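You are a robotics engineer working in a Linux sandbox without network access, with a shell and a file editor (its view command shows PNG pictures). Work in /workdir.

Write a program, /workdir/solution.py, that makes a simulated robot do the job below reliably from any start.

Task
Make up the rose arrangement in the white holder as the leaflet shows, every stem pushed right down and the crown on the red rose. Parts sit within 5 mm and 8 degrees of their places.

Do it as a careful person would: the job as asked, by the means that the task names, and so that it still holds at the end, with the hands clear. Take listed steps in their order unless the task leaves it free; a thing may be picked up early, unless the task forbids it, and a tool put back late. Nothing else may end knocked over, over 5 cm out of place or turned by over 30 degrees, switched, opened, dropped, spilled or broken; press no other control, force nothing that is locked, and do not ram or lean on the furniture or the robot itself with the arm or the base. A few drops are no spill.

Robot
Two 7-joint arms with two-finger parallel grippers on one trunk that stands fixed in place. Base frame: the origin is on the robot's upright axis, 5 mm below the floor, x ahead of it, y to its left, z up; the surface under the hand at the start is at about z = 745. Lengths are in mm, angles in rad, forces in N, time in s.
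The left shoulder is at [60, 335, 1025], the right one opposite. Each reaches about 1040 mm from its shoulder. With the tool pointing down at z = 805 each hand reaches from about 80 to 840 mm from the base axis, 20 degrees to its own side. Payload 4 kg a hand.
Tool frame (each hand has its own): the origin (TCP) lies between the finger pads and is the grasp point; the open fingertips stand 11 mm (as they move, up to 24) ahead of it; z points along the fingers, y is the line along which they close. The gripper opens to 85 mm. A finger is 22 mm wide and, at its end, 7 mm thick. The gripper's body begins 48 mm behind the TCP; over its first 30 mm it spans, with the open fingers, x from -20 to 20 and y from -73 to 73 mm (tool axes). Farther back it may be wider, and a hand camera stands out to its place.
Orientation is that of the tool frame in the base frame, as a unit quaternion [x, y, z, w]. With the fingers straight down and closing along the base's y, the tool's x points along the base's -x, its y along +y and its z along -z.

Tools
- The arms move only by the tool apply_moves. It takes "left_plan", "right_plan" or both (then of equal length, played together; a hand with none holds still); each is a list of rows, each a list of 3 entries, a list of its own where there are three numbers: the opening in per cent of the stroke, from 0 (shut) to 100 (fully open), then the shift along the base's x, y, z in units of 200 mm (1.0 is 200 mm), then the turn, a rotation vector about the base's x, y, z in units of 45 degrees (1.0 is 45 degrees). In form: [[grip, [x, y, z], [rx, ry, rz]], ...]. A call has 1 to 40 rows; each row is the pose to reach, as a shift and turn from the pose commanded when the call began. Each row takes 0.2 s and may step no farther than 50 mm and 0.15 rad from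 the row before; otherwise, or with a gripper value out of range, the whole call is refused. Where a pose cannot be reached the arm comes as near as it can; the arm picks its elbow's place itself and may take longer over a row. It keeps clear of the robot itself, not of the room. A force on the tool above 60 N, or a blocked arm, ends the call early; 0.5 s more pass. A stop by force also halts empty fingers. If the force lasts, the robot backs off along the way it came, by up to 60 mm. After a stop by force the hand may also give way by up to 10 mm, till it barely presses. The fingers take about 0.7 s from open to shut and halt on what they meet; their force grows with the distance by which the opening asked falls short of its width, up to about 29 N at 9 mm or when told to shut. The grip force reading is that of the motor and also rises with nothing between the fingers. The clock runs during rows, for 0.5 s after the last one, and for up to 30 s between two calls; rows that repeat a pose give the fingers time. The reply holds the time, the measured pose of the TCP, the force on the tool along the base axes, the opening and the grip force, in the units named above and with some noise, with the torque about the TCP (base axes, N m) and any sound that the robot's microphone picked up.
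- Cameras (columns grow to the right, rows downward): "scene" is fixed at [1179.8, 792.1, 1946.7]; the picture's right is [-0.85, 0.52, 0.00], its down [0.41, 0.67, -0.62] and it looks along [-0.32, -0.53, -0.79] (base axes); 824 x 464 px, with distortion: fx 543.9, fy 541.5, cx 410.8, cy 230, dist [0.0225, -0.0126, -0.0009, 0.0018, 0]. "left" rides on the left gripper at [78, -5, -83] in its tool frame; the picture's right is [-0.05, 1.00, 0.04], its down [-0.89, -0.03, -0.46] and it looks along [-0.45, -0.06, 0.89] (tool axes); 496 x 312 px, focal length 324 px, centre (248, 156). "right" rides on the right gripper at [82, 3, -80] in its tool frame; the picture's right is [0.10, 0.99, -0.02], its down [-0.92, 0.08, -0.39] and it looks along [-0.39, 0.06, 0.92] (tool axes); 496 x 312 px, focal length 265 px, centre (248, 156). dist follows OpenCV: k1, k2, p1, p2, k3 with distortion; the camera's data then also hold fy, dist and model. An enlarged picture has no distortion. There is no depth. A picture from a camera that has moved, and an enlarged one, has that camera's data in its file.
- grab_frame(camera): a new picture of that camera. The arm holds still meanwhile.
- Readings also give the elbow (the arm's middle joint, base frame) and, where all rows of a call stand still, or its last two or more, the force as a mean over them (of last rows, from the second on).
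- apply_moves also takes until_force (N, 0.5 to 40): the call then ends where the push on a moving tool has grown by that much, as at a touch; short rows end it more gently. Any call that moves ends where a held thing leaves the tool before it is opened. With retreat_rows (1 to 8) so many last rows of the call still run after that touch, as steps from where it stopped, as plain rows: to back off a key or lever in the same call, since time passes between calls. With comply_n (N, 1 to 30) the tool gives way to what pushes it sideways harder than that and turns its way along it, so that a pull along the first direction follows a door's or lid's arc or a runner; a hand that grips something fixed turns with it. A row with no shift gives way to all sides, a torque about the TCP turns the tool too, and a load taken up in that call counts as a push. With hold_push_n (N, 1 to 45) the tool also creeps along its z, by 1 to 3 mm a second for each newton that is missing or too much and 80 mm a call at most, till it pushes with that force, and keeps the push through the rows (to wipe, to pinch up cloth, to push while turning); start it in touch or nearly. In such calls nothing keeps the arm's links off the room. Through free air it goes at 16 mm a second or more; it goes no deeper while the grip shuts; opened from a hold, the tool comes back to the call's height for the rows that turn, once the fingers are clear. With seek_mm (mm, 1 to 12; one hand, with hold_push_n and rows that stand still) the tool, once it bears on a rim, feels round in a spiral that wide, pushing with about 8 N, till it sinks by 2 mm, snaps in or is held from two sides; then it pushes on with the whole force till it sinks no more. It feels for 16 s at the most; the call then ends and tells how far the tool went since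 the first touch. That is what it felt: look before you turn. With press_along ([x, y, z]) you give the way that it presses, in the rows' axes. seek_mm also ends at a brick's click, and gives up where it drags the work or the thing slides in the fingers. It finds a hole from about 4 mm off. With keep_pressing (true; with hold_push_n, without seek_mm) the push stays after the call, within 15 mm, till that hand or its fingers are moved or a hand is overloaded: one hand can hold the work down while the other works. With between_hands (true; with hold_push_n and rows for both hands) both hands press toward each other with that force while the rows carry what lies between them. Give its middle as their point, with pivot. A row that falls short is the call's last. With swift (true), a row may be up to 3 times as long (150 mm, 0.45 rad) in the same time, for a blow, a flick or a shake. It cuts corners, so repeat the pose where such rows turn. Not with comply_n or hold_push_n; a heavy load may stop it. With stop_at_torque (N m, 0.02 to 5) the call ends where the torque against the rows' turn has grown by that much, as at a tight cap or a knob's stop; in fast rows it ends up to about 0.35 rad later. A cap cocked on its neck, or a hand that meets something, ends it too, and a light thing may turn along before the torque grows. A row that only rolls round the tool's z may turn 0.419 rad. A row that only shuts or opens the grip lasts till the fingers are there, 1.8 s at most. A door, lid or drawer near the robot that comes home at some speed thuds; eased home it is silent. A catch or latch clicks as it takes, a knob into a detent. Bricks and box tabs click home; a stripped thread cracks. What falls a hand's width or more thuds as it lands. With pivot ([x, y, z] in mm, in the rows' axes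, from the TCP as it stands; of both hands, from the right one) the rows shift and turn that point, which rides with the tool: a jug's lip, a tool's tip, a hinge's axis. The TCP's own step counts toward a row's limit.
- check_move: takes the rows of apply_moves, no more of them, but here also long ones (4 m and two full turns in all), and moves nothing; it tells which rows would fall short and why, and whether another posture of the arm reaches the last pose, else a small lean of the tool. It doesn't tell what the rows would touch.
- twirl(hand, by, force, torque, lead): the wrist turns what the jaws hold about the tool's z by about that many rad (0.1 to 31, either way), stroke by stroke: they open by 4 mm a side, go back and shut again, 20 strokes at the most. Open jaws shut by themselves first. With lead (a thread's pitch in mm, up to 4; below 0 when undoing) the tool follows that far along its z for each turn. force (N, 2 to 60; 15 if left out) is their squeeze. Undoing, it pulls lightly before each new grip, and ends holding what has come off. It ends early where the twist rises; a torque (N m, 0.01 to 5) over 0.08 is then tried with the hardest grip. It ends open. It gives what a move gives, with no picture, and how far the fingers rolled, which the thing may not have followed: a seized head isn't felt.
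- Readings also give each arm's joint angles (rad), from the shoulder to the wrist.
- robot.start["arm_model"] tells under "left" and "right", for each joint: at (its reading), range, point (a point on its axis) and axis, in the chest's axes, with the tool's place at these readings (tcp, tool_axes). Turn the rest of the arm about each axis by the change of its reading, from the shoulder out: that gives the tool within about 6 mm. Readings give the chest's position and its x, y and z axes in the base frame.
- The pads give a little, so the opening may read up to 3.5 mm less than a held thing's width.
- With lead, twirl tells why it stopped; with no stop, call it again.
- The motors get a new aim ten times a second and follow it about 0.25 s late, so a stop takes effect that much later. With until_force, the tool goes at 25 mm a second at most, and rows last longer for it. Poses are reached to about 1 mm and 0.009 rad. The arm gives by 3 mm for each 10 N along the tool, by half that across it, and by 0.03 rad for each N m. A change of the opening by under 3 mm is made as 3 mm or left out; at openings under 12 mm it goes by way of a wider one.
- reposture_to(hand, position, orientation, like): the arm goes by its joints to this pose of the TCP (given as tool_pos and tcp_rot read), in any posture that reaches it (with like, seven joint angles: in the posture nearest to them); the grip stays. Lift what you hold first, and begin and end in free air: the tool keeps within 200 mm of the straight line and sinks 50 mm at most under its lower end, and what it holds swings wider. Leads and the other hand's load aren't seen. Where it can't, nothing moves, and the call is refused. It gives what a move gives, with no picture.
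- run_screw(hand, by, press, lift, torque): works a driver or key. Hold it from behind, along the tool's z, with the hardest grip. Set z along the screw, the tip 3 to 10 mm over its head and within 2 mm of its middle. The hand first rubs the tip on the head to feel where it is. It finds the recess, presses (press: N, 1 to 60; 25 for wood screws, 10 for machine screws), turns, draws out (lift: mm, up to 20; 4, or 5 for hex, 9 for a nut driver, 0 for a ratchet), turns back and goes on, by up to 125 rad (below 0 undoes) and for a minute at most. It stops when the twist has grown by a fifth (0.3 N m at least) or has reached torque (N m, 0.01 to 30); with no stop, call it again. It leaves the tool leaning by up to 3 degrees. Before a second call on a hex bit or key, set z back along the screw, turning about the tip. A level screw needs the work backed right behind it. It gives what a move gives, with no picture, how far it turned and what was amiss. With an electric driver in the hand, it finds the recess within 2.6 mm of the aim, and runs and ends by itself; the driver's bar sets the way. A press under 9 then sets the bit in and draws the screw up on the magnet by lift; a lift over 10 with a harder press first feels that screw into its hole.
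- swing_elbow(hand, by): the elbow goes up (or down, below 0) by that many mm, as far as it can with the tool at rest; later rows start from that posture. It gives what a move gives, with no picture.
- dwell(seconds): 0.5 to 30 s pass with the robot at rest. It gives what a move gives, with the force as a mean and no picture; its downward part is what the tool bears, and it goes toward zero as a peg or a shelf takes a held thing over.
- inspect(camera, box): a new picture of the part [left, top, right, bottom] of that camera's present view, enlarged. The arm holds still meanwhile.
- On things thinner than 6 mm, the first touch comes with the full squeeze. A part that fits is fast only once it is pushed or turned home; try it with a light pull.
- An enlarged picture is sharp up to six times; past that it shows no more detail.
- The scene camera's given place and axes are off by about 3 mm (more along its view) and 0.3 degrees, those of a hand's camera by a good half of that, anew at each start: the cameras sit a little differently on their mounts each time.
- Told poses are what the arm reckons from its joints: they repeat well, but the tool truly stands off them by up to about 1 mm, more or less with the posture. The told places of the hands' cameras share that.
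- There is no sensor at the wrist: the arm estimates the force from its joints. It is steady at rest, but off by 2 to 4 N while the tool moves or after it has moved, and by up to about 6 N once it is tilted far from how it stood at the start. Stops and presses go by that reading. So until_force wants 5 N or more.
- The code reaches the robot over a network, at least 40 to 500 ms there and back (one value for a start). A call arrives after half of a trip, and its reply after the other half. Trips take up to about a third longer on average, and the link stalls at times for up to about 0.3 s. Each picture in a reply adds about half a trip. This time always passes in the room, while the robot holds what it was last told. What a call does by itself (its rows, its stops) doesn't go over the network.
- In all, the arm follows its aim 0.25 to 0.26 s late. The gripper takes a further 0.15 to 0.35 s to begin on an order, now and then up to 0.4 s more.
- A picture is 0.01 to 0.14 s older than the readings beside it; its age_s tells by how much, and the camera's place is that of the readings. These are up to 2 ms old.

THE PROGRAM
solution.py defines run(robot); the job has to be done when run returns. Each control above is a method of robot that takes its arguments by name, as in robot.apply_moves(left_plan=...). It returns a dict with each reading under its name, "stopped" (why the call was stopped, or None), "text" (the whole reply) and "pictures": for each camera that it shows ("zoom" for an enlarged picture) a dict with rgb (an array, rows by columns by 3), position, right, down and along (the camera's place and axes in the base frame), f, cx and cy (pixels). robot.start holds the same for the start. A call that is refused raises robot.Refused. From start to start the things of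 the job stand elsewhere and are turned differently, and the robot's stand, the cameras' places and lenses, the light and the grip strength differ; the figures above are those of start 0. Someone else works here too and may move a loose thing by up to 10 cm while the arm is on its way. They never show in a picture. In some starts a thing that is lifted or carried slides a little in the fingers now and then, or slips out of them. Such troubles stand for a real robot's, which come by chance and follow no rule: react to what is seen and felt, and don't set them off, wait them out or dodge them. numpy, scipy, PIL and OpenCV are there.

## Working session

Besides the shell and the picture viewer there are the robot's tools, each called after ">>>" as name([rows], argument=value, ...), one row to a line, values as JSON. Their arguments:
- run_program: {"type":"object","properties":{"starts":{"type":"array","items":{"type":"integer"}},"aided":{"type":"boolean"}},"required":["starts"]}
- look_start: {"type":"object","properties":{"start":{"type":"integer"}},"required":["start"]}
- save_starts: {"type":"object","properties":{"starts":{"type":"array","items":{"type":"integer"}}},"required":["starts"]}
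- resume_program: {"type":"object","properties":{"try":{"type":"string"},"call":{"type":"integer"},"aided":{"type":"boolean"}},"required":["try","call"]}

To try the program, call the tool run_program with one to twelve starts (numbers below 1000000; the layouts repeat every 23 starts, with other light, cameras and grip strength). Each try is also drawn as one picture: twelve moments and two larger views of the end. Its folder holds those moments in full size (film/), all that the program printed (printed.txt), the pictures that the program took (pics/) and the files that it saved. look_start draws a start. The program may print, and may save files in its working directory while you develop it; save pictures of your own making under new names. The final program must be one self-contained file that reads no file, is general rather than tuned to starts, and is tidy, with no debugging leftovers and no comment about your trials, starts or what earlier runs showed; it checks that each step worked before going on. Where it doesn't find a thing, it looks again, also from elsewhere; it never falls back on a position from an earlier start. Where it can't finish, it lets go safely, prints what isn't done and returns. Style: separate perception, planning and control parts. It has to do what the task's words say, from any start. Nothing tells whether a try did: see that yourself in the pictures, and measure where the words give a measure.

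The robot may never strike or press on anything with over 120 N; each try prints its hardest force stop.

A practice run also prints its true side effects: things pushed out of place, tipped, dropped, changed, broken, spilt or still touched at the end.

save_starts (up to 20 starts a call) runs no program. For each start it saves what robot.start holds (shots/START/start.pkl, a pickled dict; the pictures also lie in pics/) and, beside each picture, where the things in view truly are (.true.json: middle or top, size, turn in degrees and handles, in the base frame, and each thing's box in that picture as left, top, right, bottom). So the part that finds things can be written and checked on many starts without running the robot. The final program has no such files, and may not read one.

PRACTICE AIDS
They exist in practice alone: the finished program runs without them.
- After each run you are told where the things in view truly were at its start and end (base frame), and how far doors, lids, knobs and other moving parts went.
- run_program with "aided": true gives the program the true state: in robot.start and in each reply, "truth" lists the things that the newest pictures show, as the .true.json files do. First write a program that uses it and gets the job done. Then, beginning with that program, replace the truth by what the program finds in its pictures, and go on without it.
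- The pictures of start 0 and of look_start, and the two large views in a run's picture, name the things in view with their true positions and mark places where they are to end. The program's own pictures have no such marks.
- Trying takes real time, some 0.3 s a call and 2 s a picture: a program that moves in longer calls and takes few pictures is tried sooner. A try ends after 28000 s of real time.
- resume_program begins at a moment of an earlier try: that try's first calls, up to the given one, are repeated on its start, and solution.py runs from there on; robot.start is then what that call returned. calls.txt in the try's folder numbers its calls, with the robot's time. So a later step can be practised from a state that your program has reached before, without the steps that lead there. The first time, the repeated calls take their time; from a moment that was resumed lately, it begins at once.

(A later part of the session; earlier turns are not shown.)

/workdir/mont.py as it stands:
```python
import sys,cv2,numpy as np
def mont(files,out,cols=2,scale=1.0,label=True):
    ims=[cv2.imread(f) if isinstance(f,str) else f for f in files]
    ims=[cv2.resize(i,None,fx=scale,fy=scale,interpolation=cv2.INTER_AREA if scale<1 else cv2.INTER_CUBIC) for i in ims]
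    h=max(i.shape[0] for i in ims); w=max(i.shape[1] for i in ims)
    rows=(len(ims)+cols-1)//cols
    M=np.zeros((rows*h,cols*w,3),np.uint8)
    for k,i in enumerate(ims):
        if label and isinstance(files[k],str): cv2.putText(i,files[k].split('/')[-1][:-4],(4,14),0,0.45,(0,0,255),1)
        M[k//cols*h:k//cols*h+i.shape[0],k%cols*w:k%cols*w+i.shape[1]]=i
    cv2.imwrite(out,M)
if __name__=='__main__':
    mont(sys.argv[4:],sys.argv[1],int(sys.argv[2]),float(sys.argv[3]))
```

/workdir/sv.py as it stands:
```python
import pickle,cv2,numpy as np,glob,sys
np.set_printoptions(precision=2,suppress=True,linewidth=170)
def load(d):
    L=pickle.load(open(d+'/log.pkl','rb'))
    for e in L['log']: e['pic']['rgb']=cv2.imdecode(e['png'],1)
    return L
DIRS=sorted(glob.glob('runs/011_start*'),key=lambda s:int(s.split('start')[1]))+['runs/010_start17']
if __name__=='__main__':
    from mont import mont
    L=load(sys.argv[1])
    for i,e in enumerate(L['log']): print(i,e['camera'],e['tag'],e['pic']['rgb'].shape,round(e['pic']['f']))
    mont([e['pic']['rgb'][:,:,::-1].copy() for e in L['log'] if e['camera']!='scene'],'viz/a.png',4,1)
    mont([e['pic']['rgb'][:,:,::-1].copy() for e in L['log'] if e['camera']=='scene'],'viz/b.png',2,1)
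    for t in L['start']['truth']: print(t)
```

```bash
cd /workdir && cat src/64_lookout.py src/65_handling.py
```

```text
# ---------------------------------------------------------------- Control: getting about and looking

class Lookout:
    """Takes the hands from place to place, and keeps the scene up to date with their cameras."""

    def __init__(self, robot):
        readings = dict(robot.start)
        self.arms = {hand: Arm(robot, hand, readings) for hand in HANDS}
        self.cameras = Cameras(robot, self.arms)
        self.scene, self.parked, self.visited = None, set(), np.zeros((0, 3))

    def _room(self, hand):
        """What an arm has to keep clear of. It stays high till the leaflet, the tallest thing, has been found."""
        beside = self.arms[other(hand)]
        solids = beside.kinematics.solids(beside.joints, 25)
        if self.scene and self.scene.leaflet:
            return solids + self.scene.obstacles(), self.scene.table + (50 if self.scene.surveyed else 140)
        return solids, USUAL_TABLE + 305

    def travel(self, hand, goal, posture):
        self.parked.discard(hand)
        self.arms[hand].travel(goal, posture, *self._room(hand))

    def _travel_to_any(self, hand, goals):
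        for goal, posture in goals:
            with suppress(NoWay):
                self.travel(hand, goal, posture)
                return True
        return False

    def park(self, hand):
        work = self.scene.ground if self.scene else np.array([[600, 0, USUAL_TABLE]])
        if hand not in self.parked and self._travel_to_any(hand, resting_poses(self.arms[hand].kinematics, work, self.cameras.eye)):
            self.parked.add(hand)

    def aim(self, hand, target, eyes, cost, roll=0.0):
        """Points a hand's camera at the target from the cheapest eye that it can get to; tells whether it could."""
        arm, mount = self.arms[hand], self.cameras.mounts[hand]
        if arm.opening > 20:
            arm.grip(14)
        arrived = self._travel_to_any(hand, viewpoints(arm.kinematics, arm.joints, mount, arm.balls, target, eyes, cost, *self._room(hand), roll))
        self.visited = np.vstack([self.visited[-20:], (arm.pose @ mount).p])
        return arrived

    def _staleness(self, eyes):
        """A cost on camera places near those of the latest looks."""
        return 0.5 * ramp(norm(eyes[:, None] - self.visited), 150, 0).sum(axis=1)

    def nearer(self, point):
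        """The hand that gets to a point more easily."""
        return min(HANDS, key=lambda hand: norm(point - self.arms[hand].kinematics.shoulder) + 150 * (hand in self.parked))

    def find_holder(self):
        """Finds the holder, learns the cameras' errors on it, and takes stock of the table."""
        views = list(self.cameras.first.values())
        for angle in (0, 0.5, -0.5, 1, -1):
            for top in find_foam(views)[:2]:
                self.scene = Scene(Holder(top))
                overviews = self._calibrate()
                if overviews:
                    return self.survey(views=overviews)
            self.scene, target = None, 650 * heading(angle) + USUAL_TABLE * UP
            hand, eyes = self.nearer(target), eyes_around(target, [560], [60, 75])
            self.park(other(hand))
            self.aim(hand, target, eyes, norm(eyes) / 100)
            views = [self.cameras.whole(hand), self.cameras.whole("scene")]
        raise Trouble("the holder wasn't found")

    def _calibrate(self):
        """Looks at the foam's holes with all cameras. Gives the wide pictures, or nothing if the pictures disagree."""
        scene, holder, sightings, overviews = self.scene, self.scene.holder, [], []

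        def sight(camera, margin):
            sighting = Sighting(self.cameras.close_up(camera, holder.top, margin), holder, 45, 0.1 if sightings else np.pi / 3)
            if len(sighting.numbers) >= 6:
                sightings.append(sighting)
                holder.top, holder.yaw = sighting.top, sighting.yaw

        def hover(hand, offset, roll):
            eyes = eyes_around(holder.top, norm(offset) * np.array([1, 1.15, 1.3]), [45, 55, 65, 75, 85])
            return self.aim(hand, holder.top, eyes, norm(eyes - holder.top - offset) / 100, roll)

        first = other(self.nearer(holder.top))
        for hand in (first, other(first)):
            self.park(other(hand))
            side = bearing(self.arms[hand].kinematics.shoulder - holder.top)
            for sign in (-1, 1):
                if hover(hand, 130 * heading(side + sign) + 370 * UP, 1.2 * sign):
                    overviews.append(self.cameras.whole(hand))
                    sight(hand, 100)
            if sightings and not scene.leaflet:
                calibrate(holder, sightings, self.cameras.mountings)
                scene.find_fixtures(overviews + list(self.cameras.first.values()))
            for sign in (1, -1):
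                if scene.leaflet and hover(hand, 20 * heading(side) + 190 * UP, 1.2 * sign):
                    sight(hand, 78)
        self.park(other(first))
        sight("scene", 100)
        if len(sightings) < 3:
            return []
        calibrate(holder, sightings, self.cameras.mountings)
        scene.size_up()
        return overviews if all(norm(sighting.errors(holder).mean(axis=0)) < 2 for sighting in sightings) else []

    def survey(self, focus=None, views=(), rounds=3):
        """Looks over the table, most of all round the focus, till all parts are found or the rounds are over."""
        scene, aimed = self.scene, []
        for hand in HANDS:
            self.park(hand)
        views = [*views, self.cameras.close_up("scene", scene.holder.top, 480)]
        for round_number in range(rounds):
            while len(aimed) < 3 * (round_number + 1) or len(views) < 7 > len(aimed):
                target, eyes, cost = next_view(scene, views, aimed, focus)
                aimed.append(target)
                hand = self.nearer(target)
                self.park(other(hand))
                if self.aim(hand, target, eyes, cost + self._staleness(eyes)):
                    views.append(self.cameras.whole(hand))
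            if scene.take_stock(views):
                return

    def _view_holder(self, hand, elevation, focus, fresh):
        """Pictures of the holder by a hand's camera, which is aimed near the focus, and by the scene camera."""
        top, beside = self.scene.holder.top + 30 * UP, self.arms[other(hand)]
        target = top if focus is None else (top + 2 * focus) / 3
        eyes = eyes_around(target, [270, 340, 420], [50, 62, 75, 85])
        ways = unit(eyes - target)
        cost = np.abs(np.degrees(np.arcsin(ways[:, 2])) - elevation) / 15 + norm(eyes - target) / 150 + 2 * ways @ unit(self.cameras.eye - top)
        hidden = ~sight_is_free(eyes[:, None], self.scene.holder.holes, beside.kinematics.solids(beside.joints, 5))
        aimed = self.aim(hand, target, eyes, cost + 4 * hidden.mean(axis=1) + fresh * self._staleness(eyes))
        return [self.cameras.close_up(camera, top, 135) for camera in [hand] * aimed + ["scene"]]

    def track_holder(self, hand, focus=None, fresh=False):
        """Makes sure where the holder stands; gives the pictures that show it, the scene camera's last."""
        for elevation in (60 if fresh else 75, 85, 55):
            views = self._view_holder(hand, elevation, focus, fresh)
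            if self.scene.track_holder(views):
                return views
            self.scene.track_holder([self.cameras.whole(hand), self.cameras.close_up("scene", self.scene.holder.top, 240)])
            focus, fresh = None, True
        raise Trouble("the holder isn't where it was")

    def examine(self, hand, kind, place, looks=3):
        """Looks at a place of the arrangement, from new sides if something seems amiss; tells whether it holds such a part."""
        self.park(other(hand))
        views, seen = [], False
        for look in range(looks):
            views = views[:-1] + self.track_holder(hand, self.scene.seat(place).point(0, 0, kind.middle), look > 0)
            seen = self.scene.check_place(views, kind, place) or seen
            if seen and self.scene.flaw(place) in (None, "leaning")[:look + 1]:
                break
        return seen

    def review(self, hand, places):
        """Looks at parts that later work may have rocked, and notes those that need a closer look."""
        self.park(other(hand))
        scene, views = self.scene, self.track_holder(hand)
        for place in places:
            if not scene.check_place(views, scene.seated[place].kind, place) or scene.flaw(place):
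                scene.forget(scene.seated[place])


# ---------------------------------------------------------------- Control: handling a part

class Handler:
    """Takes, seats, corrects and puts aside single parts. Its arm is the one that worked last."""

    def __init__(self, lookout):
        self.lookout, self.scene, self.cameras = lookout, lookout.scene, lookout.cameras
        self.planner = Planner(self.scene, {hand: arm.kinematics for hand, arm in lookout.arms.items()})
        self.arm, self.doubted = lookout.arms[lookout.nearer(self.scene.foot)], []

    hand_costs = property(lambda self: {hand: 0.7 * (hand != self.arm.hand) for hand in HANDS})

    @contextmanager
    def _trying(self, hand, tool):
        """Marks a tool pose as one to shun if the work at it goes wrong; goes on if it was only out of reach."""
        self.arm, failed = self.lookout.arms[hand], self.planner.failed[hand]
        try:
            yield self.arm
        except Trouble as trouble:
            failed.append(tool)
            if not isinstance(trouble, NoWay) or len(failed) % 6 == 0:
                raise

    def _close_up(self, camera, kind, pose):
        return self.cameras.close_up(camera, pose.place([(0, 0, 0), (0, 0, kind.middle)]), kind.radius + 25)

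    def _confirm(self, thing):
        """Looks once more at a part and tells whether it is there. An unseen one is given up, unless it had been found anew."""
        views = []
        for camera in (self.arm.hand, "scene"):
            views.append(self._close_up(camera, thing.kind, thing.pose))
            found, clarity = find_again(thing, views)
            if clarity > 0.3 and len(thing.views + views) > 1:
                thing.pose = found.pose
                return True
        if not any(norm(thing.middle - place) < 6 for place in self.doubted):
            self.doubted.append(thing.middle)
            self.scene.forget(thing)
            raise Trouble(f"the {thing.kind.name} isn't seen where it was")
        return False

    def _reach_for(self, pick):
        """Brings the open fingers to a part; tells whether it was seen there on the way."""
        arm, thing, tool = self.arm, pick.thing, pick.tool
        self.lookout.park(other(arm.hand))
        arm.grip(pick.grip.opening)
        self.lookout.travel(arm.hand, tool.shifted(-APPROACH * tool.z), pick.posture)
        planned, seen = thing.pose, self._confirm(thing)
        height = np.clip(planned.local(tool.point(0, 0, 10))[2], 0, thing.kind.length)
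        shift = thing.pose.point(0, 0, height) - planned.point(0, 0, height)
        if norm(shift) > 5 or thing.kind is self.scene.butterfly and abs(planned.y @ thing.pose.y) < 0.97:
            raise NoWay(f"the {thing.kind.name} lies a little otherwise")
        tool = tool.shifted(across(shift, UP))
        arm.line(tool.shifted(-0.7 * APPROACH * tool.z))
        short = arm.push(tool, 4, 8)
        self.scene.forget(thing)
        if short > 4:
            arm.let_go(pick.grip.opening)
            raise Trouble(f"the fingers didn't get to the {thing.kind.name}")
        if pick.grip.feel:
            arm.push(tool.shifted(pick.grip.feel * tool.z), 0.8, 5)
        return seen

    def _grasp(self, pick):
        arm, thing, grip = self.arm, pick.thing, pick.grip
        seen = self._reach_for(pick)
        arm.grip(0)
        if not 0.3 * grip.width < arm.width < grip.width + 5:
            arm.let_go(grip.opening)
            if not seen:
                self.scene.phantoms.append(thing)
            raise Trouble(f"the grasp on the {thing.kind.name} failed")
        arm.load = Load(thing.kind, grip, thing.pose.inverse() @ arm.pose)

    def take(self, things):
        """Takes and lifts one of the things, or else shoves one into the open. Gives the pick if the hand holds a part."""
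        pick = self.planner.pick(things, self.hand_costs)
        if pick is None:
            return self._shove(things)
        with self._trying(pick.hand, pick.tool) as arm:
            self._grasp(pick)
            if pick.thing.stands:
                arm.line(Pose(arm.part.p, axes_from(UP, arm.part.x)) @ arm.load.hold, 2)
            arm.line(arm.pose.shifted(pick.rise), 8)
            return pick

    def _shove(self, things):
        pick = self.planner.shove(things, self.hand_costs)
        if pick is None:
            for thing in things:
                self.scene.forget(thing)
            raise Trouble(f"there is no way to take a {things[0].kind.name}")
        with self._trying(pick.hand, pick.tool) as arm:
            if not self._reach_for(pick):
                self.scene.phantoms.append(pick.thing)
            arm.push(arm.pose.shifted(pick.rise), 4, 8)
            arm.line(arm.pose.shifted(-3 * unit(pick.rise)))
            arm.let_go(pick.grip.opening)
            self.lookout.survey(pick.thing.middle + pick.rise)

    def _held_views(self):
        return [self._close_up(camera, self.arm.load.kind, self.arm.part) for camera in (self.arm.hand, "scene")]

    def _find_held(self, views):
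        arm = self.arm
        return find_held(views, arm.load.kind, arm.pose.shifted((fingertip_reach(arm.width) - 10) * arm.pose.z), arm.part)

    def _measure(self, put, thorough):
        """Finds how the part sits in the hand, with the other hand's camera too if two pictures leave a doubt."""
        arm, load, helper = self.arm, self.arm.load, other(self.arm.hand)
        mount = self.cameras.mounts[arm.hand]
        self.lookout.travel(arm.hand, *self.planner.station(arm.hand, arm.pose, put, load, arm.balls, mount, self.cameras.eye))
        if thorough:
            self.lookout.track_holder(helper)
        views = self._held_views()
        pose, sure = self._find_held(views)
        clearest = views[support(load.kind.match, views, pose[None]).argmax()]
        for look in range(2):
            if sure and look >= thorough:
                break
            target = pose.point(0, 0, 0.3 * load.kind.length)
            blockers = self.scene.solids() + [solid for solid in arm.kinematics.solids(arm.joints, 5) if solid.distance(target) > 10]
            if self.lookout.aim(helper, target, *side_views(target, clearest.pose.p, blockers, self.scene.solids())):
                clearest = self._close_up(helper, load.kind, arm.part)
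                views.append(clearest)
                pose, sure = self._find_held(views)
        self.lookout.park(helper)
        load.hold = pose.inverse() @ arm.pose

    def _slide(self):
        """Finds how far the held part has slid since it was measured."""
        arm = self.arm
        pose, sure = self._find_held(self._held_views())
        slide = sure * (pose.p - arm.part.p)
        arm.load.hold = arm.part.shifted(slide).inverse() @ arm.pose
        return slide

    def seat(self, in_block=False):
        """Puts the held part into a place of the arrangement, or into the block; tells whether it could."""
        def plan():
            return self.planner.seat(self.arm.hand, self.arm.joints, self.arm.load, in_block)

        for attempt in range(4):
            put = plan()
            if put is None:
                break
            with self._trying(self.arm.hand, put.tool):
                if put.place == "crown":
                    self.lookout.examine(self.arm.hand, self.scene.red, Holder.CENTRE[0])
                self._measure(put, attempt > 0)
                put = plan()
                if put and self._insert(put, attempt > 0):
                    return True
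        return False

    def _insert(self, put, holder_is_sure):
        """Lowers the part into its place and lets go; tells whether it went in."""
        arm, scene, place = self.arm, self.scene, put.place
        mouth, tool_in_seat = scene.mouth(place), scene.seat(place).inverse() @ put.tool.shifted(-put.short * UP)
        hover = put.tool.shifted(mouth + (18 - put.short) * UP)
        self.lookout.travel(arm.hand, hover, put.posture)
        misses, slack, short = [0 * UP], 0.65 * mouth[2], put.short or -2.5
        if isinstance(place, tuple):
            misses += list(2.3 * heading(circle(6)))
        elif not scene.track_holder([self.cameras.whole(arm.hand), self.cameras.close_up("scene", scene.holder.top, 150)]):
            misses *= holder_is_sure
        home = scene.seat(place) @ tool_in_seat
        if norm(across(home.p + mouth - hover.p, UP)) > 6:
            return False
        if place == "crown":
            home, slack, short = home.shifted(-self._slide()), 4.5, 3
        for miss in misses:
            for height in (8, 6):
                arm.line(home.shifted(mouth + miss + height * UP), 5)
            arm.push(home.shifted(across(mouth, UP) + miss + short * UP), 2, 7)
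            if arm.pose.p[2] - home.p[2] < slack:
                self._release(place, home)
                return True
            arm.line(arm.pose.shifted(10 * UP), 5)
        return False

    def _release(self, place, home):
        """Lets go of a part that is in its place. A butterfly settles between barely open fingers, so that it doesn't tip."""
        arm, load = self.arm, self.arm.load
        if place == "crown":
            for shift in crown_shifts(self.scene.mouth(place), home):
                arm.line(home.shifted(shift + 3 * UP), 0.8)
            arm.push(home.shifted(shift + DROP * UP), 0.7, 7)
        self.scene.book(Thing(load.kind, home @ load.hold.inverse()), place)
        if load.kind is self.scene.butterfly:
            arm.grip(load.grip.width + 3.5)
        arm.let_go(load.grip.release)

    def press(self, place):
        """Pushes a stem right down with the shut fingertips."""
        thing = self.scene.seated[place]
        spot, stroke = thing.pose.point(0, 0, thing.kind.length + 8), self.scene.offset(place, 0)[2] + 11
        for hand in (self.arm.hand, other(self.arm.hand)):
            put = self.planner.poke(hand, self.lookout.arms[hand].joints, spot)
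            if put:
                self.scene.forget(thing)
                with self._trying(hand, put.tool) as arm:
                    self.lookout.park(other(hand))
                    arm.grip(0)
                    over = put.tool.shifted(-0.6 * APPROACH * put.tool.z)
                    self.lookout.travel(hand, over, put.posture)
                    if arm.push(put.tool, 4, 8) < 3:
                        arm.push(put.tool.shifted(-stroke * UP), 0.7, 10)
                    arm.line(put.tool, 4)
                    arm.line(over, 4)
                    return

    def put_aside(self):
        """Frees the hand: stands a butterfly in the block, or lays a part on the table."""
        load = self.arm.load
        if load.kind is self.scene.butterfly and self.seat(in_block=True):
            return
        for _ in range(4):
            put = self.planner.lay_down(self.arm.hand, self.arm.joints, load)
            if put:
                with self._trying(self.arm.hand, put.tool) as arm:
                    self.lookout.travel(arm.hand, put.tool.shifted(25 * UP), put.posture)
                    arm.push(put.tool.shifted(-3 * UP), 2, 6)
                    arm.let_go(load.grip.opening)
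                    return
        raise Trouble(f"there is no place to lay the {load.kind.name} down")

    def set_down(self):
        """Lowers the held part, as it is, on to the nearest free spot of the table."""
        arm, scene, load = self.arm, self.scene, self.arm.load
        spots = grid_around(scene.foot, scene.EXTENT, 30)
        shifts = spots - arm.part.point(0, 0, load.kind.length / 2)
        merit = np.minimum(scene.room(spots), 150) + np.minimum(scene.over_table(spots), 60) - 0.1 * norm(shifts)
        gap = clearance(arm.pose, arm.balls, [], scene.table, np.inf)
        low = arm.pose.shifted(across(shifts[merit.argmax()], UP) - gap * UP)
        self.lookout.travel(arm.hand, low.shifted(40 * UP), arm.joints)
        arm.push(low, 2, 6)
        arm.let_go(load.grip.opening)
```

```bash
cd /workdir && cat t_check.py && cat exp/rec.py && cat lib.py | head -120 && nproc
```

```text
"""replay butterfly checks: error of the top's offset"""
from lib import *
import lib,glob,re
from multiprocessing import Pool
def job(d):
    R=Run(d); out=[]; last=(0,0); V=[]
    for m in re.finditer(r'\|p(\d+)\] +CHECK butterfly (\d)',open(d+'/log.txt').read()):
        p,pl=int(m[1]),int(m[2]); V=(V[:-1] if last==(p-2,pl) else [])+[R.view(p-2),R.view(p-1)]; last=(p,pl)
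        T=V[-1].truth; ho=[t for t in T if 'holder' in t['name']][0]; S=scene_at(R,p); H=S.holder
        H.top=np.r_[ho['centre'][:2],H.top[2]]; H.top=fit(H,V[-2:],upright(grid_around(H.top,3,1.5)),[1,1,0],0).pose.p
        hole=H.holes[pl][:2]; t=min((t for t in T if 'butterfly' in t['name']),key=lambda t:norm(t['centre'][:2]-hole))
        tr=t['centre'][:2]-(hole-H.top[:2]+ho['centre'][:2])
        if norm(tr)>10 or t['tilt']>9: continue
        ok=S.check_place(V,S.butterfly,pl)
        if ok: o=S.offset(pl,S.butterfly.length-5); out.append((norm(o[:2]-tr),o[2],S.turned(pl),norm(o[:2]),norm(tr),len(V),d[5:],p,pl))
        else: out.append((np.nan,0,0,0,0,len(V),d[5:],p,pl))
    return out
if __name__=='__main__':
    with Pool(2) as P: B=sum(P.map(job,sorted(glob.glob('runs/%s_start*'%sys.argv[1]))),[])
    A=np.array([b[:6] for b in B])
    for n in (2,3):
        a=A[np.minimum(A[:,5],3)==n]
        print(n,len(a),'unseen',np.isnan(a[:,0]).sum(),'err',np.nanpercentile(a[:,0],[50,80,95,100]).round(1),'high',(a[:,1]>4).sum(),'turned',(a[:,2]>7).sum(),'false lean',((a[:,3]>5)&(a[:,4]<3.5)).sum(),'missed',((a[:,3]<5)&(a[:,4]>5.5)).sum(),'of',(a[:,4]>5.5).sum())
    if sys.argv[2:]:
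        for b in sorted(B,key=lambda b:-np.nan_to_num(b[0],nan=9))[:12]: print(np.round(b[:6],1),*b[6:])

# ======== development logging only
import pickle, time, sys, traceback
np.set_printoptions(precision=1,suppress=True,linewidth=200)
LOG=[]; CALLS=[]; EV=[]; T0=time.time(); G={}
def say(*a): print('[%4d|%4d|c%d|p%d]'%(time.time()-T0,G.get('time',0),G.get('calls',0),len(LOG)),*a,file=open('log.txt','a'))
def _record(self,picture,camera,enlarged=False,_old=Cameras._view):
    rd=self.arms['left'].readings; f=sys._getframe(); names=[]
    while f: names.append(f.f_code.co_name); f=f.f_back
    names=[n for n in names if n not in ('_record','whole','close_up','_close_up','<listcomp>','<dictcomp>','w')]
    LOG.append(dict(pic={k:v for k,v in picture.items() if k!='rgb'},png=cv2.imencode('.jpg',np.ascontiguousarray(picture['rgb']),[cv2.IMWRITE_JPEG_QUALITY,100,cv2.IMWRITE_JPEG_SAMPLING_FACTOR,cv2.IMWRITE_JPEG_SAMPLING_FACTOR_444])[1],camera=camera,enlarged=enlarged,tag=names[0],
       truth=G.get('truth'),rd={k:v for k,v in rd.items() if k.startswith(('left_','right_','time'))}))
    v=_old(self,picture,camera,enlarged); v.index=len(LOG)-1; G['mountings']=self.mountings; return v
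Cameras._view=_record
class _P(pickle.Pickler):
    def persistent_id(self,o):
        if isinstance(o,View): return ('view',o.index)
        if isinstance(o,type) and o.__name__ in globals() and globals()[o.__name__] is o and o.__module__==Pose.__module__: return ('class',o.__name__)
def snap(o):
    import io; b=io.BytesIO(); _P(b).dump(o); return b.getvalue()
def event(name,*a): EV.append((name,len(LOG),G.get('calls',0),snap(a)))
def vs_truth(kind,pose):
    c=pose.point(0,0,kind.length/2); C=[t for t in G.get('truth') or [] if kind.name.split()[0] in t['name']]
    if not C: return ''
    t=min(C,key=lambda t:norm(t['centre']-c))
    return 'ERR %s tilt %.1f/%d'%(c-t['centre'],np.degrees(angle_between(pose.z,UP)),t['tilt'])+(' yaw %.0f'%np.degrees(wrap(bearing(pose.x)-np.radians(t['yaw']),np.pi)) if kind.name=='butterfly' else '')
def hook(owner,name,after=None,before=None):
    old=owner[name] if isinstance(owner,dict) else getattr(owner,name)
    def w(*a,**k):
        if before: before(*a,**k)
        r=old(*a,**k)
        if after: after(r,*a,**k)
        return r
    if isinstance(owner,dict): owner[name]=w
    else: setattr(owner,name,w)
def lean(h): return np.degrees(np.arctan2(-h.r[2,0],-h.r[2,2]))
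def tdesc(t): return '%s%s(%d,%d,%d t%d|%d/%d)'%(t.kind.name[:3],'^' if t.stands else '',*t.middle,np.degrees(angle_between(t.pose.z,UP)),t.best*100,t.second*100)
for _n in ('take_stock','track_holder','check_place','review'):
    if hasattr(Scene,_n): hook(Scene,_n,before=lambda *a,_n=_n,**k:event(_n,*a))
for _n in ('find_held','find_again'): hook(globals(),_n,before=lambda *a,_n=_n:event(_n,*a))
for _n in ('pick','seat','lay_down','poke','shove'): hook(Planner,_n,before=lambda *a,_n=_n,**k:event(_n,*a))
hook(Scene,'take_stock',lambda r,s,v:say('stock',bool(r),len(v),' '.join(tdesc(t) for t in s.fixtures[:2]+s.loose)))
hook(Scene,'track_holder',lambda r,s,v:say('  holder',r,s.holder.top,'%.1f'%np.degrees(s.holder.yaw),*[(t['centre'][:2],t['yaw']) for t in G.get('truth') or [] if 'holder' in t['name']]))
if hasattr(Scene,'check_place'): hook(Scene,'check_place',lambda r,s,v,k,p:say('CHECK',k.name,p,r,*((tdesc(s.seated[p]),str(s.flaw(p))+' flaws %.1f %.1f %.1f'%(s.offset(p,k.middle)[2],norm(s.offset(p,k.middle)[:2]),s.turned(p)),vs_truth(k,s.seated[p].pose),'| seat',vs_truth(k,s.seat(p))) if r else (vs_truth(k,s.seat(p)),))))
hook(globals(),'find_again',lambda r,t,v:say('  again',tdesc(r[0]),'%.2f'%r[1],'moved',r[0].middle-t.middle,vs_truth(t.kind,r[0].pose)))
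hook(globals(),'measure_stem',lambda r,*a:G.update(doubt='%.1f/%.1f'%(r[1],np.degrees(r[2]))))
hook(globals(),'find_held',lambda r,v,k,p,e:say('  held',len(v),r[1],G.pop('doubt',''),'tip moved',p.local(r[0].p)-p.local(e.p),'swung %.1f'%np.degrees(angle_between(r[0].z,e.z)),vs_truth(k,r[0])))
hook(globals(),'calibrate',lambda r,h,s,m:say('calib',len(s),h.top,'%.1f %.3f'%(np.degrees(h.yaw),h.scale),'max %.2f'%max(norm(x.errors(h).mean(axis=0)) for x in s)))
hook(Planner,'pick',lambda r,*a,**k:say('PICK',r and '%s %s cost %.1f lean %d w%d direct %s'%(r.hand,tdesc(r.thing),r.cost,lean(r.thing.pose.inverse()@r.tool),r.grip.opening,r.direct)))
hook(Planner,'shove',lambda r,*a,**k:say('SHOVE',r and '%s %s cost %.1f %s'%(r.hand,tdesc(r.thing),r.cost,r.rise)))
hook(Planner,'poke',lambda r,*a,**k:say('PRESS',r and r.tool.p))
hook(Planner,'seat',lambda r,*a:say('  seat',r and (r.place,r.short)))
hook(Planner,'lay_down',lambda r,*a:say('  LAY',r and r.tool.p))
hook(Arm,'push',lambda r,a,g,s,f:(r>1.5 or s<4) and say('  push left %.1f'%r,'F',a._read('ft_force'),'w',a.width))
hook(Arm,'grip',lambda r,a,o:o==0 and say('  shut',a.width))
hook(Trouble,'__init__',lambda r,t,*a:say('  !',type(t).__name__,*a))
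def _travel(s,goal,posture,solids,floor,_old=Arm.travel):
    try: _old(s,goal,posture,solids,floor)
    except Trouble: event('travel',Router(s.kinematics,s.balls,solids,floor),s.pose,s.joints,goal,posture); raise
Arm.travel=_travel
class _Robot:
    def __init__(s,r): s.r=r; s.start=r.start; s.Refused=r.Refused; G['truth']=r.start.get('truth')
    def __getattr__(s,n):
        def call(**k):
            G['calls']=G.get('calls',0)+1
            try: r=getattr(s.r,n)(**k)
            except s.Refused as e: say('  REFUSED',n,str(e)[:200]); raise
            G.update({x:r[x] for x in ('time','truth') if x in r}); f=sys._getframe(); names=[]
            while f: names.append(f.f_code.co_name); f=f.f_back
            CALLS.append(dict(c=G['calls'],n=n,by=[x for x in names[1:9] if x not in('w','_move')],truth=r.get('truth'),pics=list(r.get('pictures') or []),rd={k:v for k,v in r.items() if k.startswith(('left_','right_','time'))}))
            snd=[(x,r[x]) for x in r if 'sound' in x or 'heard' in x]
            if n=='check_move' and 'fall short' in r['text']: say('  cm',' '.join(r['text'].split())[:330])
            if snd or r['stopped'] and 'until_force' not in k: say('  STOP',r['stopped'],snd)
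            elif r['stopped'] and r['stopped'][:25] not in G.setdefault('seen',set()): G['seen'].add(r['stopped'][:25]); say('  stop',r['stopped'])
            return r
        return call
def run(robot,_run=run):
    import builtins; globals()['print']=lambda *a,**k:builtins.print(*a,**k) if k or not a[0].startswith('Setback') else say(*a)
    try: _run(_Robot(robot))
    except Exception: say(traceback.format_exc()); print('CRASH')
    finally:
        try:
            if G.get('truth'): G['truth']=robot.grab_frame(camera='scene')['truth']
        except Exception: pass
        say('END'); pickle.dump(dict(start={k:v for k,v in robot.start.items() if k!='pictures'},end=G.get('truth'),log=LOG,calls=CALLS,events=EV,mountings=snap(G.get('mountings'))),open('log.pkl','wb'))
import glob as _g
for _f in sorted(_g.glob('/workdir/src/*.py')): exec(compile(open(_f).read(),_f,'exec'))
from sv import load,DIRS
from mont import mont
import sys,time,pickle
def views_of(L):
    M={n:Mounting() for n in HANDS+('scene',)}
    V=[]
    for e in L['log']:
        v=View(e['pic'],M[e['camera']],abs(e['pic']['f']-L['start']['pictures'][e['camera']]['f'])>1); v.tag=e['tag']; v.rd=e['rd']; v.camera=e['camera']; V.append(v)
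    return V,M
def truth(L,n): return [t for t in L['start']['truth'] if n in t['name']]
def bgr(v): return v.rgb[:,:,::-1].copy()
def grey(m): return cv2.cvtColor((np.clip(np.nan_to_num(m),0,1)*255).astype(np.uint8),cv2.COLOR_GRAY2BGR)
def survey(d):
    L=load(d); V,M=views_of(L); ho=truth(L,'holder')[0]
    H=Holder(np.array([*ho['centre'][:2],844.])+[15,-15,0]); S=[]
    for v in V:
        if v.project(H.top)[1]<1.2 or not v.shows(H.top): continue
        s=Sighting(v,H,45,0.1 if S else np.pi/3)
        if len(s.numbers)>=6: S.append(s); H.top,H.yaw=s.top,s.yaw
    calibrate(H,S,M); return L,V,H
def dots(im,v,pts,c=(0,0,255),r=1,k=1):
    for p in v.project(np.reshape(pts,(-1,3)))[0]:
        if np.abs(p).max()<5000: cv2.circle(im,tuple(((p*k+(k-1)/2)*16).round().astype(int)),int(r*16),c,-1,cv2.LINE_AA,4)
def draw(v,things,k=1):
    im=cv2.resize(bgr(v),None,fx=k,fy=k,interpolation=cv2.INTER_CUBIC)
    for t in things:
        if t is None: continue
        for s in t.solids():
            if isinstance(s,Lathe):
                if isinstance(t.kind,Frill): dots(im,v,t.pose.place(t.kind.radius*heading(circle(40))+t.kind.middle*UP),(0,0,255),1,k)
                else: dots(im,v,outline(v,s.pose[None],s.section,24)[0],(255,0,0) if 'red' in t.kind.name else (0,0,255),1,k)
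            elif isinstance(s,Rod): dots(im,v,np.linspace(s.a,s.b,4),(255,0,255),1,k)
            else: dots(im,v,s.pose.place(np.array(np.meshgrid(*[[-1,1]]*3)).reshape(3,-1).T*s.half),(255,0,0),1.5,k)
    return im
def compare(L,things):
    T=[t for t in L['start']['truth'] if 'holder' not in t['name'] and any(w in t['name'] for w in ('rose','butterfly','crown','frill','stem block'))]; out=[]
    for t in things:
        if t is None: out.append('NONE'); continue
        if t.kind.name=='leaflet': continue
        c=t.pose.point(0,0,t.kind.half[2] if t.kind.name=='block' else t.kind.length/2); C=[x for x in T if t.kind.name.split()[0] in x['name']]
        x=min(C,key=lambda x:norm(x['centre']-c)) if C else None
        if x is None or norm(x['centre']-c)>15: out.append('EXTRA %s %s'%(t.kind.name,c.round())); continue
        T.remove(x); out.append('%s%.1f/%d'%(t.kind.name[:3],norm(x['centre']-c),np.degrees(angle_between(t.pose.z,UP))-x['tilt']))
    return ' '.join(out+['MISSING %s %s t%d'%(x['name'],x['centre'],x['tilt']) for x in T])
import io
class Run:
    """a logged run: .V views, .events(name) -> unpickled args"""
    def __init__(s,d):
        if not d.startswith('runs/'): d='runs/'+d.replace('_','_start')
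        s.d=d; s.L=pickle.load(open(d+'/log.pkl','rb')); s.cache={}; s.M=s.un(s.L['mountings'])
        if not hasattr(s.M['left'],'casts'):
            for m in s.M.values(): m.casts={False:[],True:[]}
            f0={}
            for i,e in enumerate(s.L['log']):
                e['enlarged']=abs(f0.setdefault(e['camera'],e['pic']['f'])-e['pic']['f'])>1
                if i<30: s.view(i)
    def view(s,i):
        if i not in s.cache:
            if len(s.cache)>40: s.cache.clear()
            e=s.L['log'][i]; v=View(dict(e['pic'],rgb=cv2.imdecode(e['png'],1)),s.M[e['camera']],e['enlarged']); v.tag,v.rd,v.camera,v.truth,v.index=e['tag'],e['rd'],e['camera'],e['truth'],i; s.cache[i]=v
        return s.cache[i]
    def un(s,b):
        class U(pickle.Unpickler):
            def persistent_load(u,p): return s.view(p[1]) if p[0]=='view' else globals()[p[1]]
        return U(io.BytesIO(b)).load()
    def events(s,name,p=None):
        for n,pi,c,b in s.L['events']:
            if n==name and (p is None or pi in np.atleast_1d(p)): yield pi,s.un(b)
    def event(s,name,p): return list(s.events(name,p))[-1][1]
def label(im,t): cv2.putText(im,str(t),(4,16),0,0.55,(0,0,255),1,cv2.LINE_AA); return im
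def fitw(im,w=496,h=330):
    k=min(w/im.shape[1],h/im.shape[0]); return cv2.resize(im,None,fx=k,fy=k,interpolation=cv2.INTER_AREA)
def show(ims,cols=3,out='viz/a.png'):
    import os
    if os.path.exists(out): os.remove(out)
    mont(ims,out,cols,1)
def true_err(v,kind,pose):
    c=pose.point(0,0,kind.length/2); C=[t for t in v.truth or [] if kind.name.split()[0] in t['name']]
    if not C: return np.full(3,np.nan),np.nan
    t=min(C,key=lambda t:norm(t['centre']-c)); return c-t['centre'],np.degrees(angle_between(pose.z,UP))-t['tilt']
def judge(T):
    """offsets of true middles from the true places"""
    g=lambda n:[t for t in T if n in t['name']]
    if not g('holder'): return 'no holder'
    ho=g('holder')[0]; H=Holder(np.array([*ho['centre'][:2],ho['foot_top_z'][1]],float)); H.scale=s=ho['size'][0]/180; H.yaw=np.radians(ho['yaw']); S=Scene(H); out=[]
    for n,k in (('frill',S.frill),('cream',S.cream),('red stem',S.red),('butterfly',S.butterfly),('crown',S.crown)):
        for t in g(n):
            if norm((t['centre']-H.top)[:2])>110: continue
            P=[H.holes[p]-H.DEPTH*s*UP if k.stem else S.foot+71*s*UP if p=='frill' else H.top+(113.7-42.4-13.4)*s*UP for p in S.steps[k]]
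            E=[t['centre']-p-k.length/2*UP for p in P]; j=np.argmin(norm(E))
            out.append('%s%.1f/%d'%(n[:3],norm(E[j]),t['tilt'])+('y%d'%round(np.degrees(wrap(np.radians(t['yaw'])-H.yaw-H.ANGLES[S.steps[k][j]]-np.pi/2,np.pi))) if k is S.butterfly else ''))
    return ' '.join(out)
def crop(im,v,point,k,w=496,h=330):
    c=(v.project(point)[0]*k).astype(int).clip(0,np.array(im.shape[1::-1])); B=cv2.copyMakeBorder(im,600,600,600,600,0); return B[c[1]+600-h//2:c[1]+600+h//2,c[0]+600-w//2:c[0]+600+w//2].copy()
def zoom(v,things,point,k=3,w=496,h=330): return label(crop(draw(v,things,k),v,point,k,w,h),v.index)
def tone(v,point,t,k=3,w=496,h=330,g=1): return crop(cv2.resize(grey(v.tones[...,t]*g),None,fx=k,fy=k),v,point,k,w,h)
def arms_at(R,p):
    rd=dict(R.L['start']); rd.update(R.L['log'][p]['rd']); return {h:Arm(None,h,rd) for h in HANDS}
def scene_at(R,p):
    e=[e for e in R.L['events'] if e[0] in ('pick','seat') and e[1]<=p][-1]; return R.un(e[3])[0].scene
2
```

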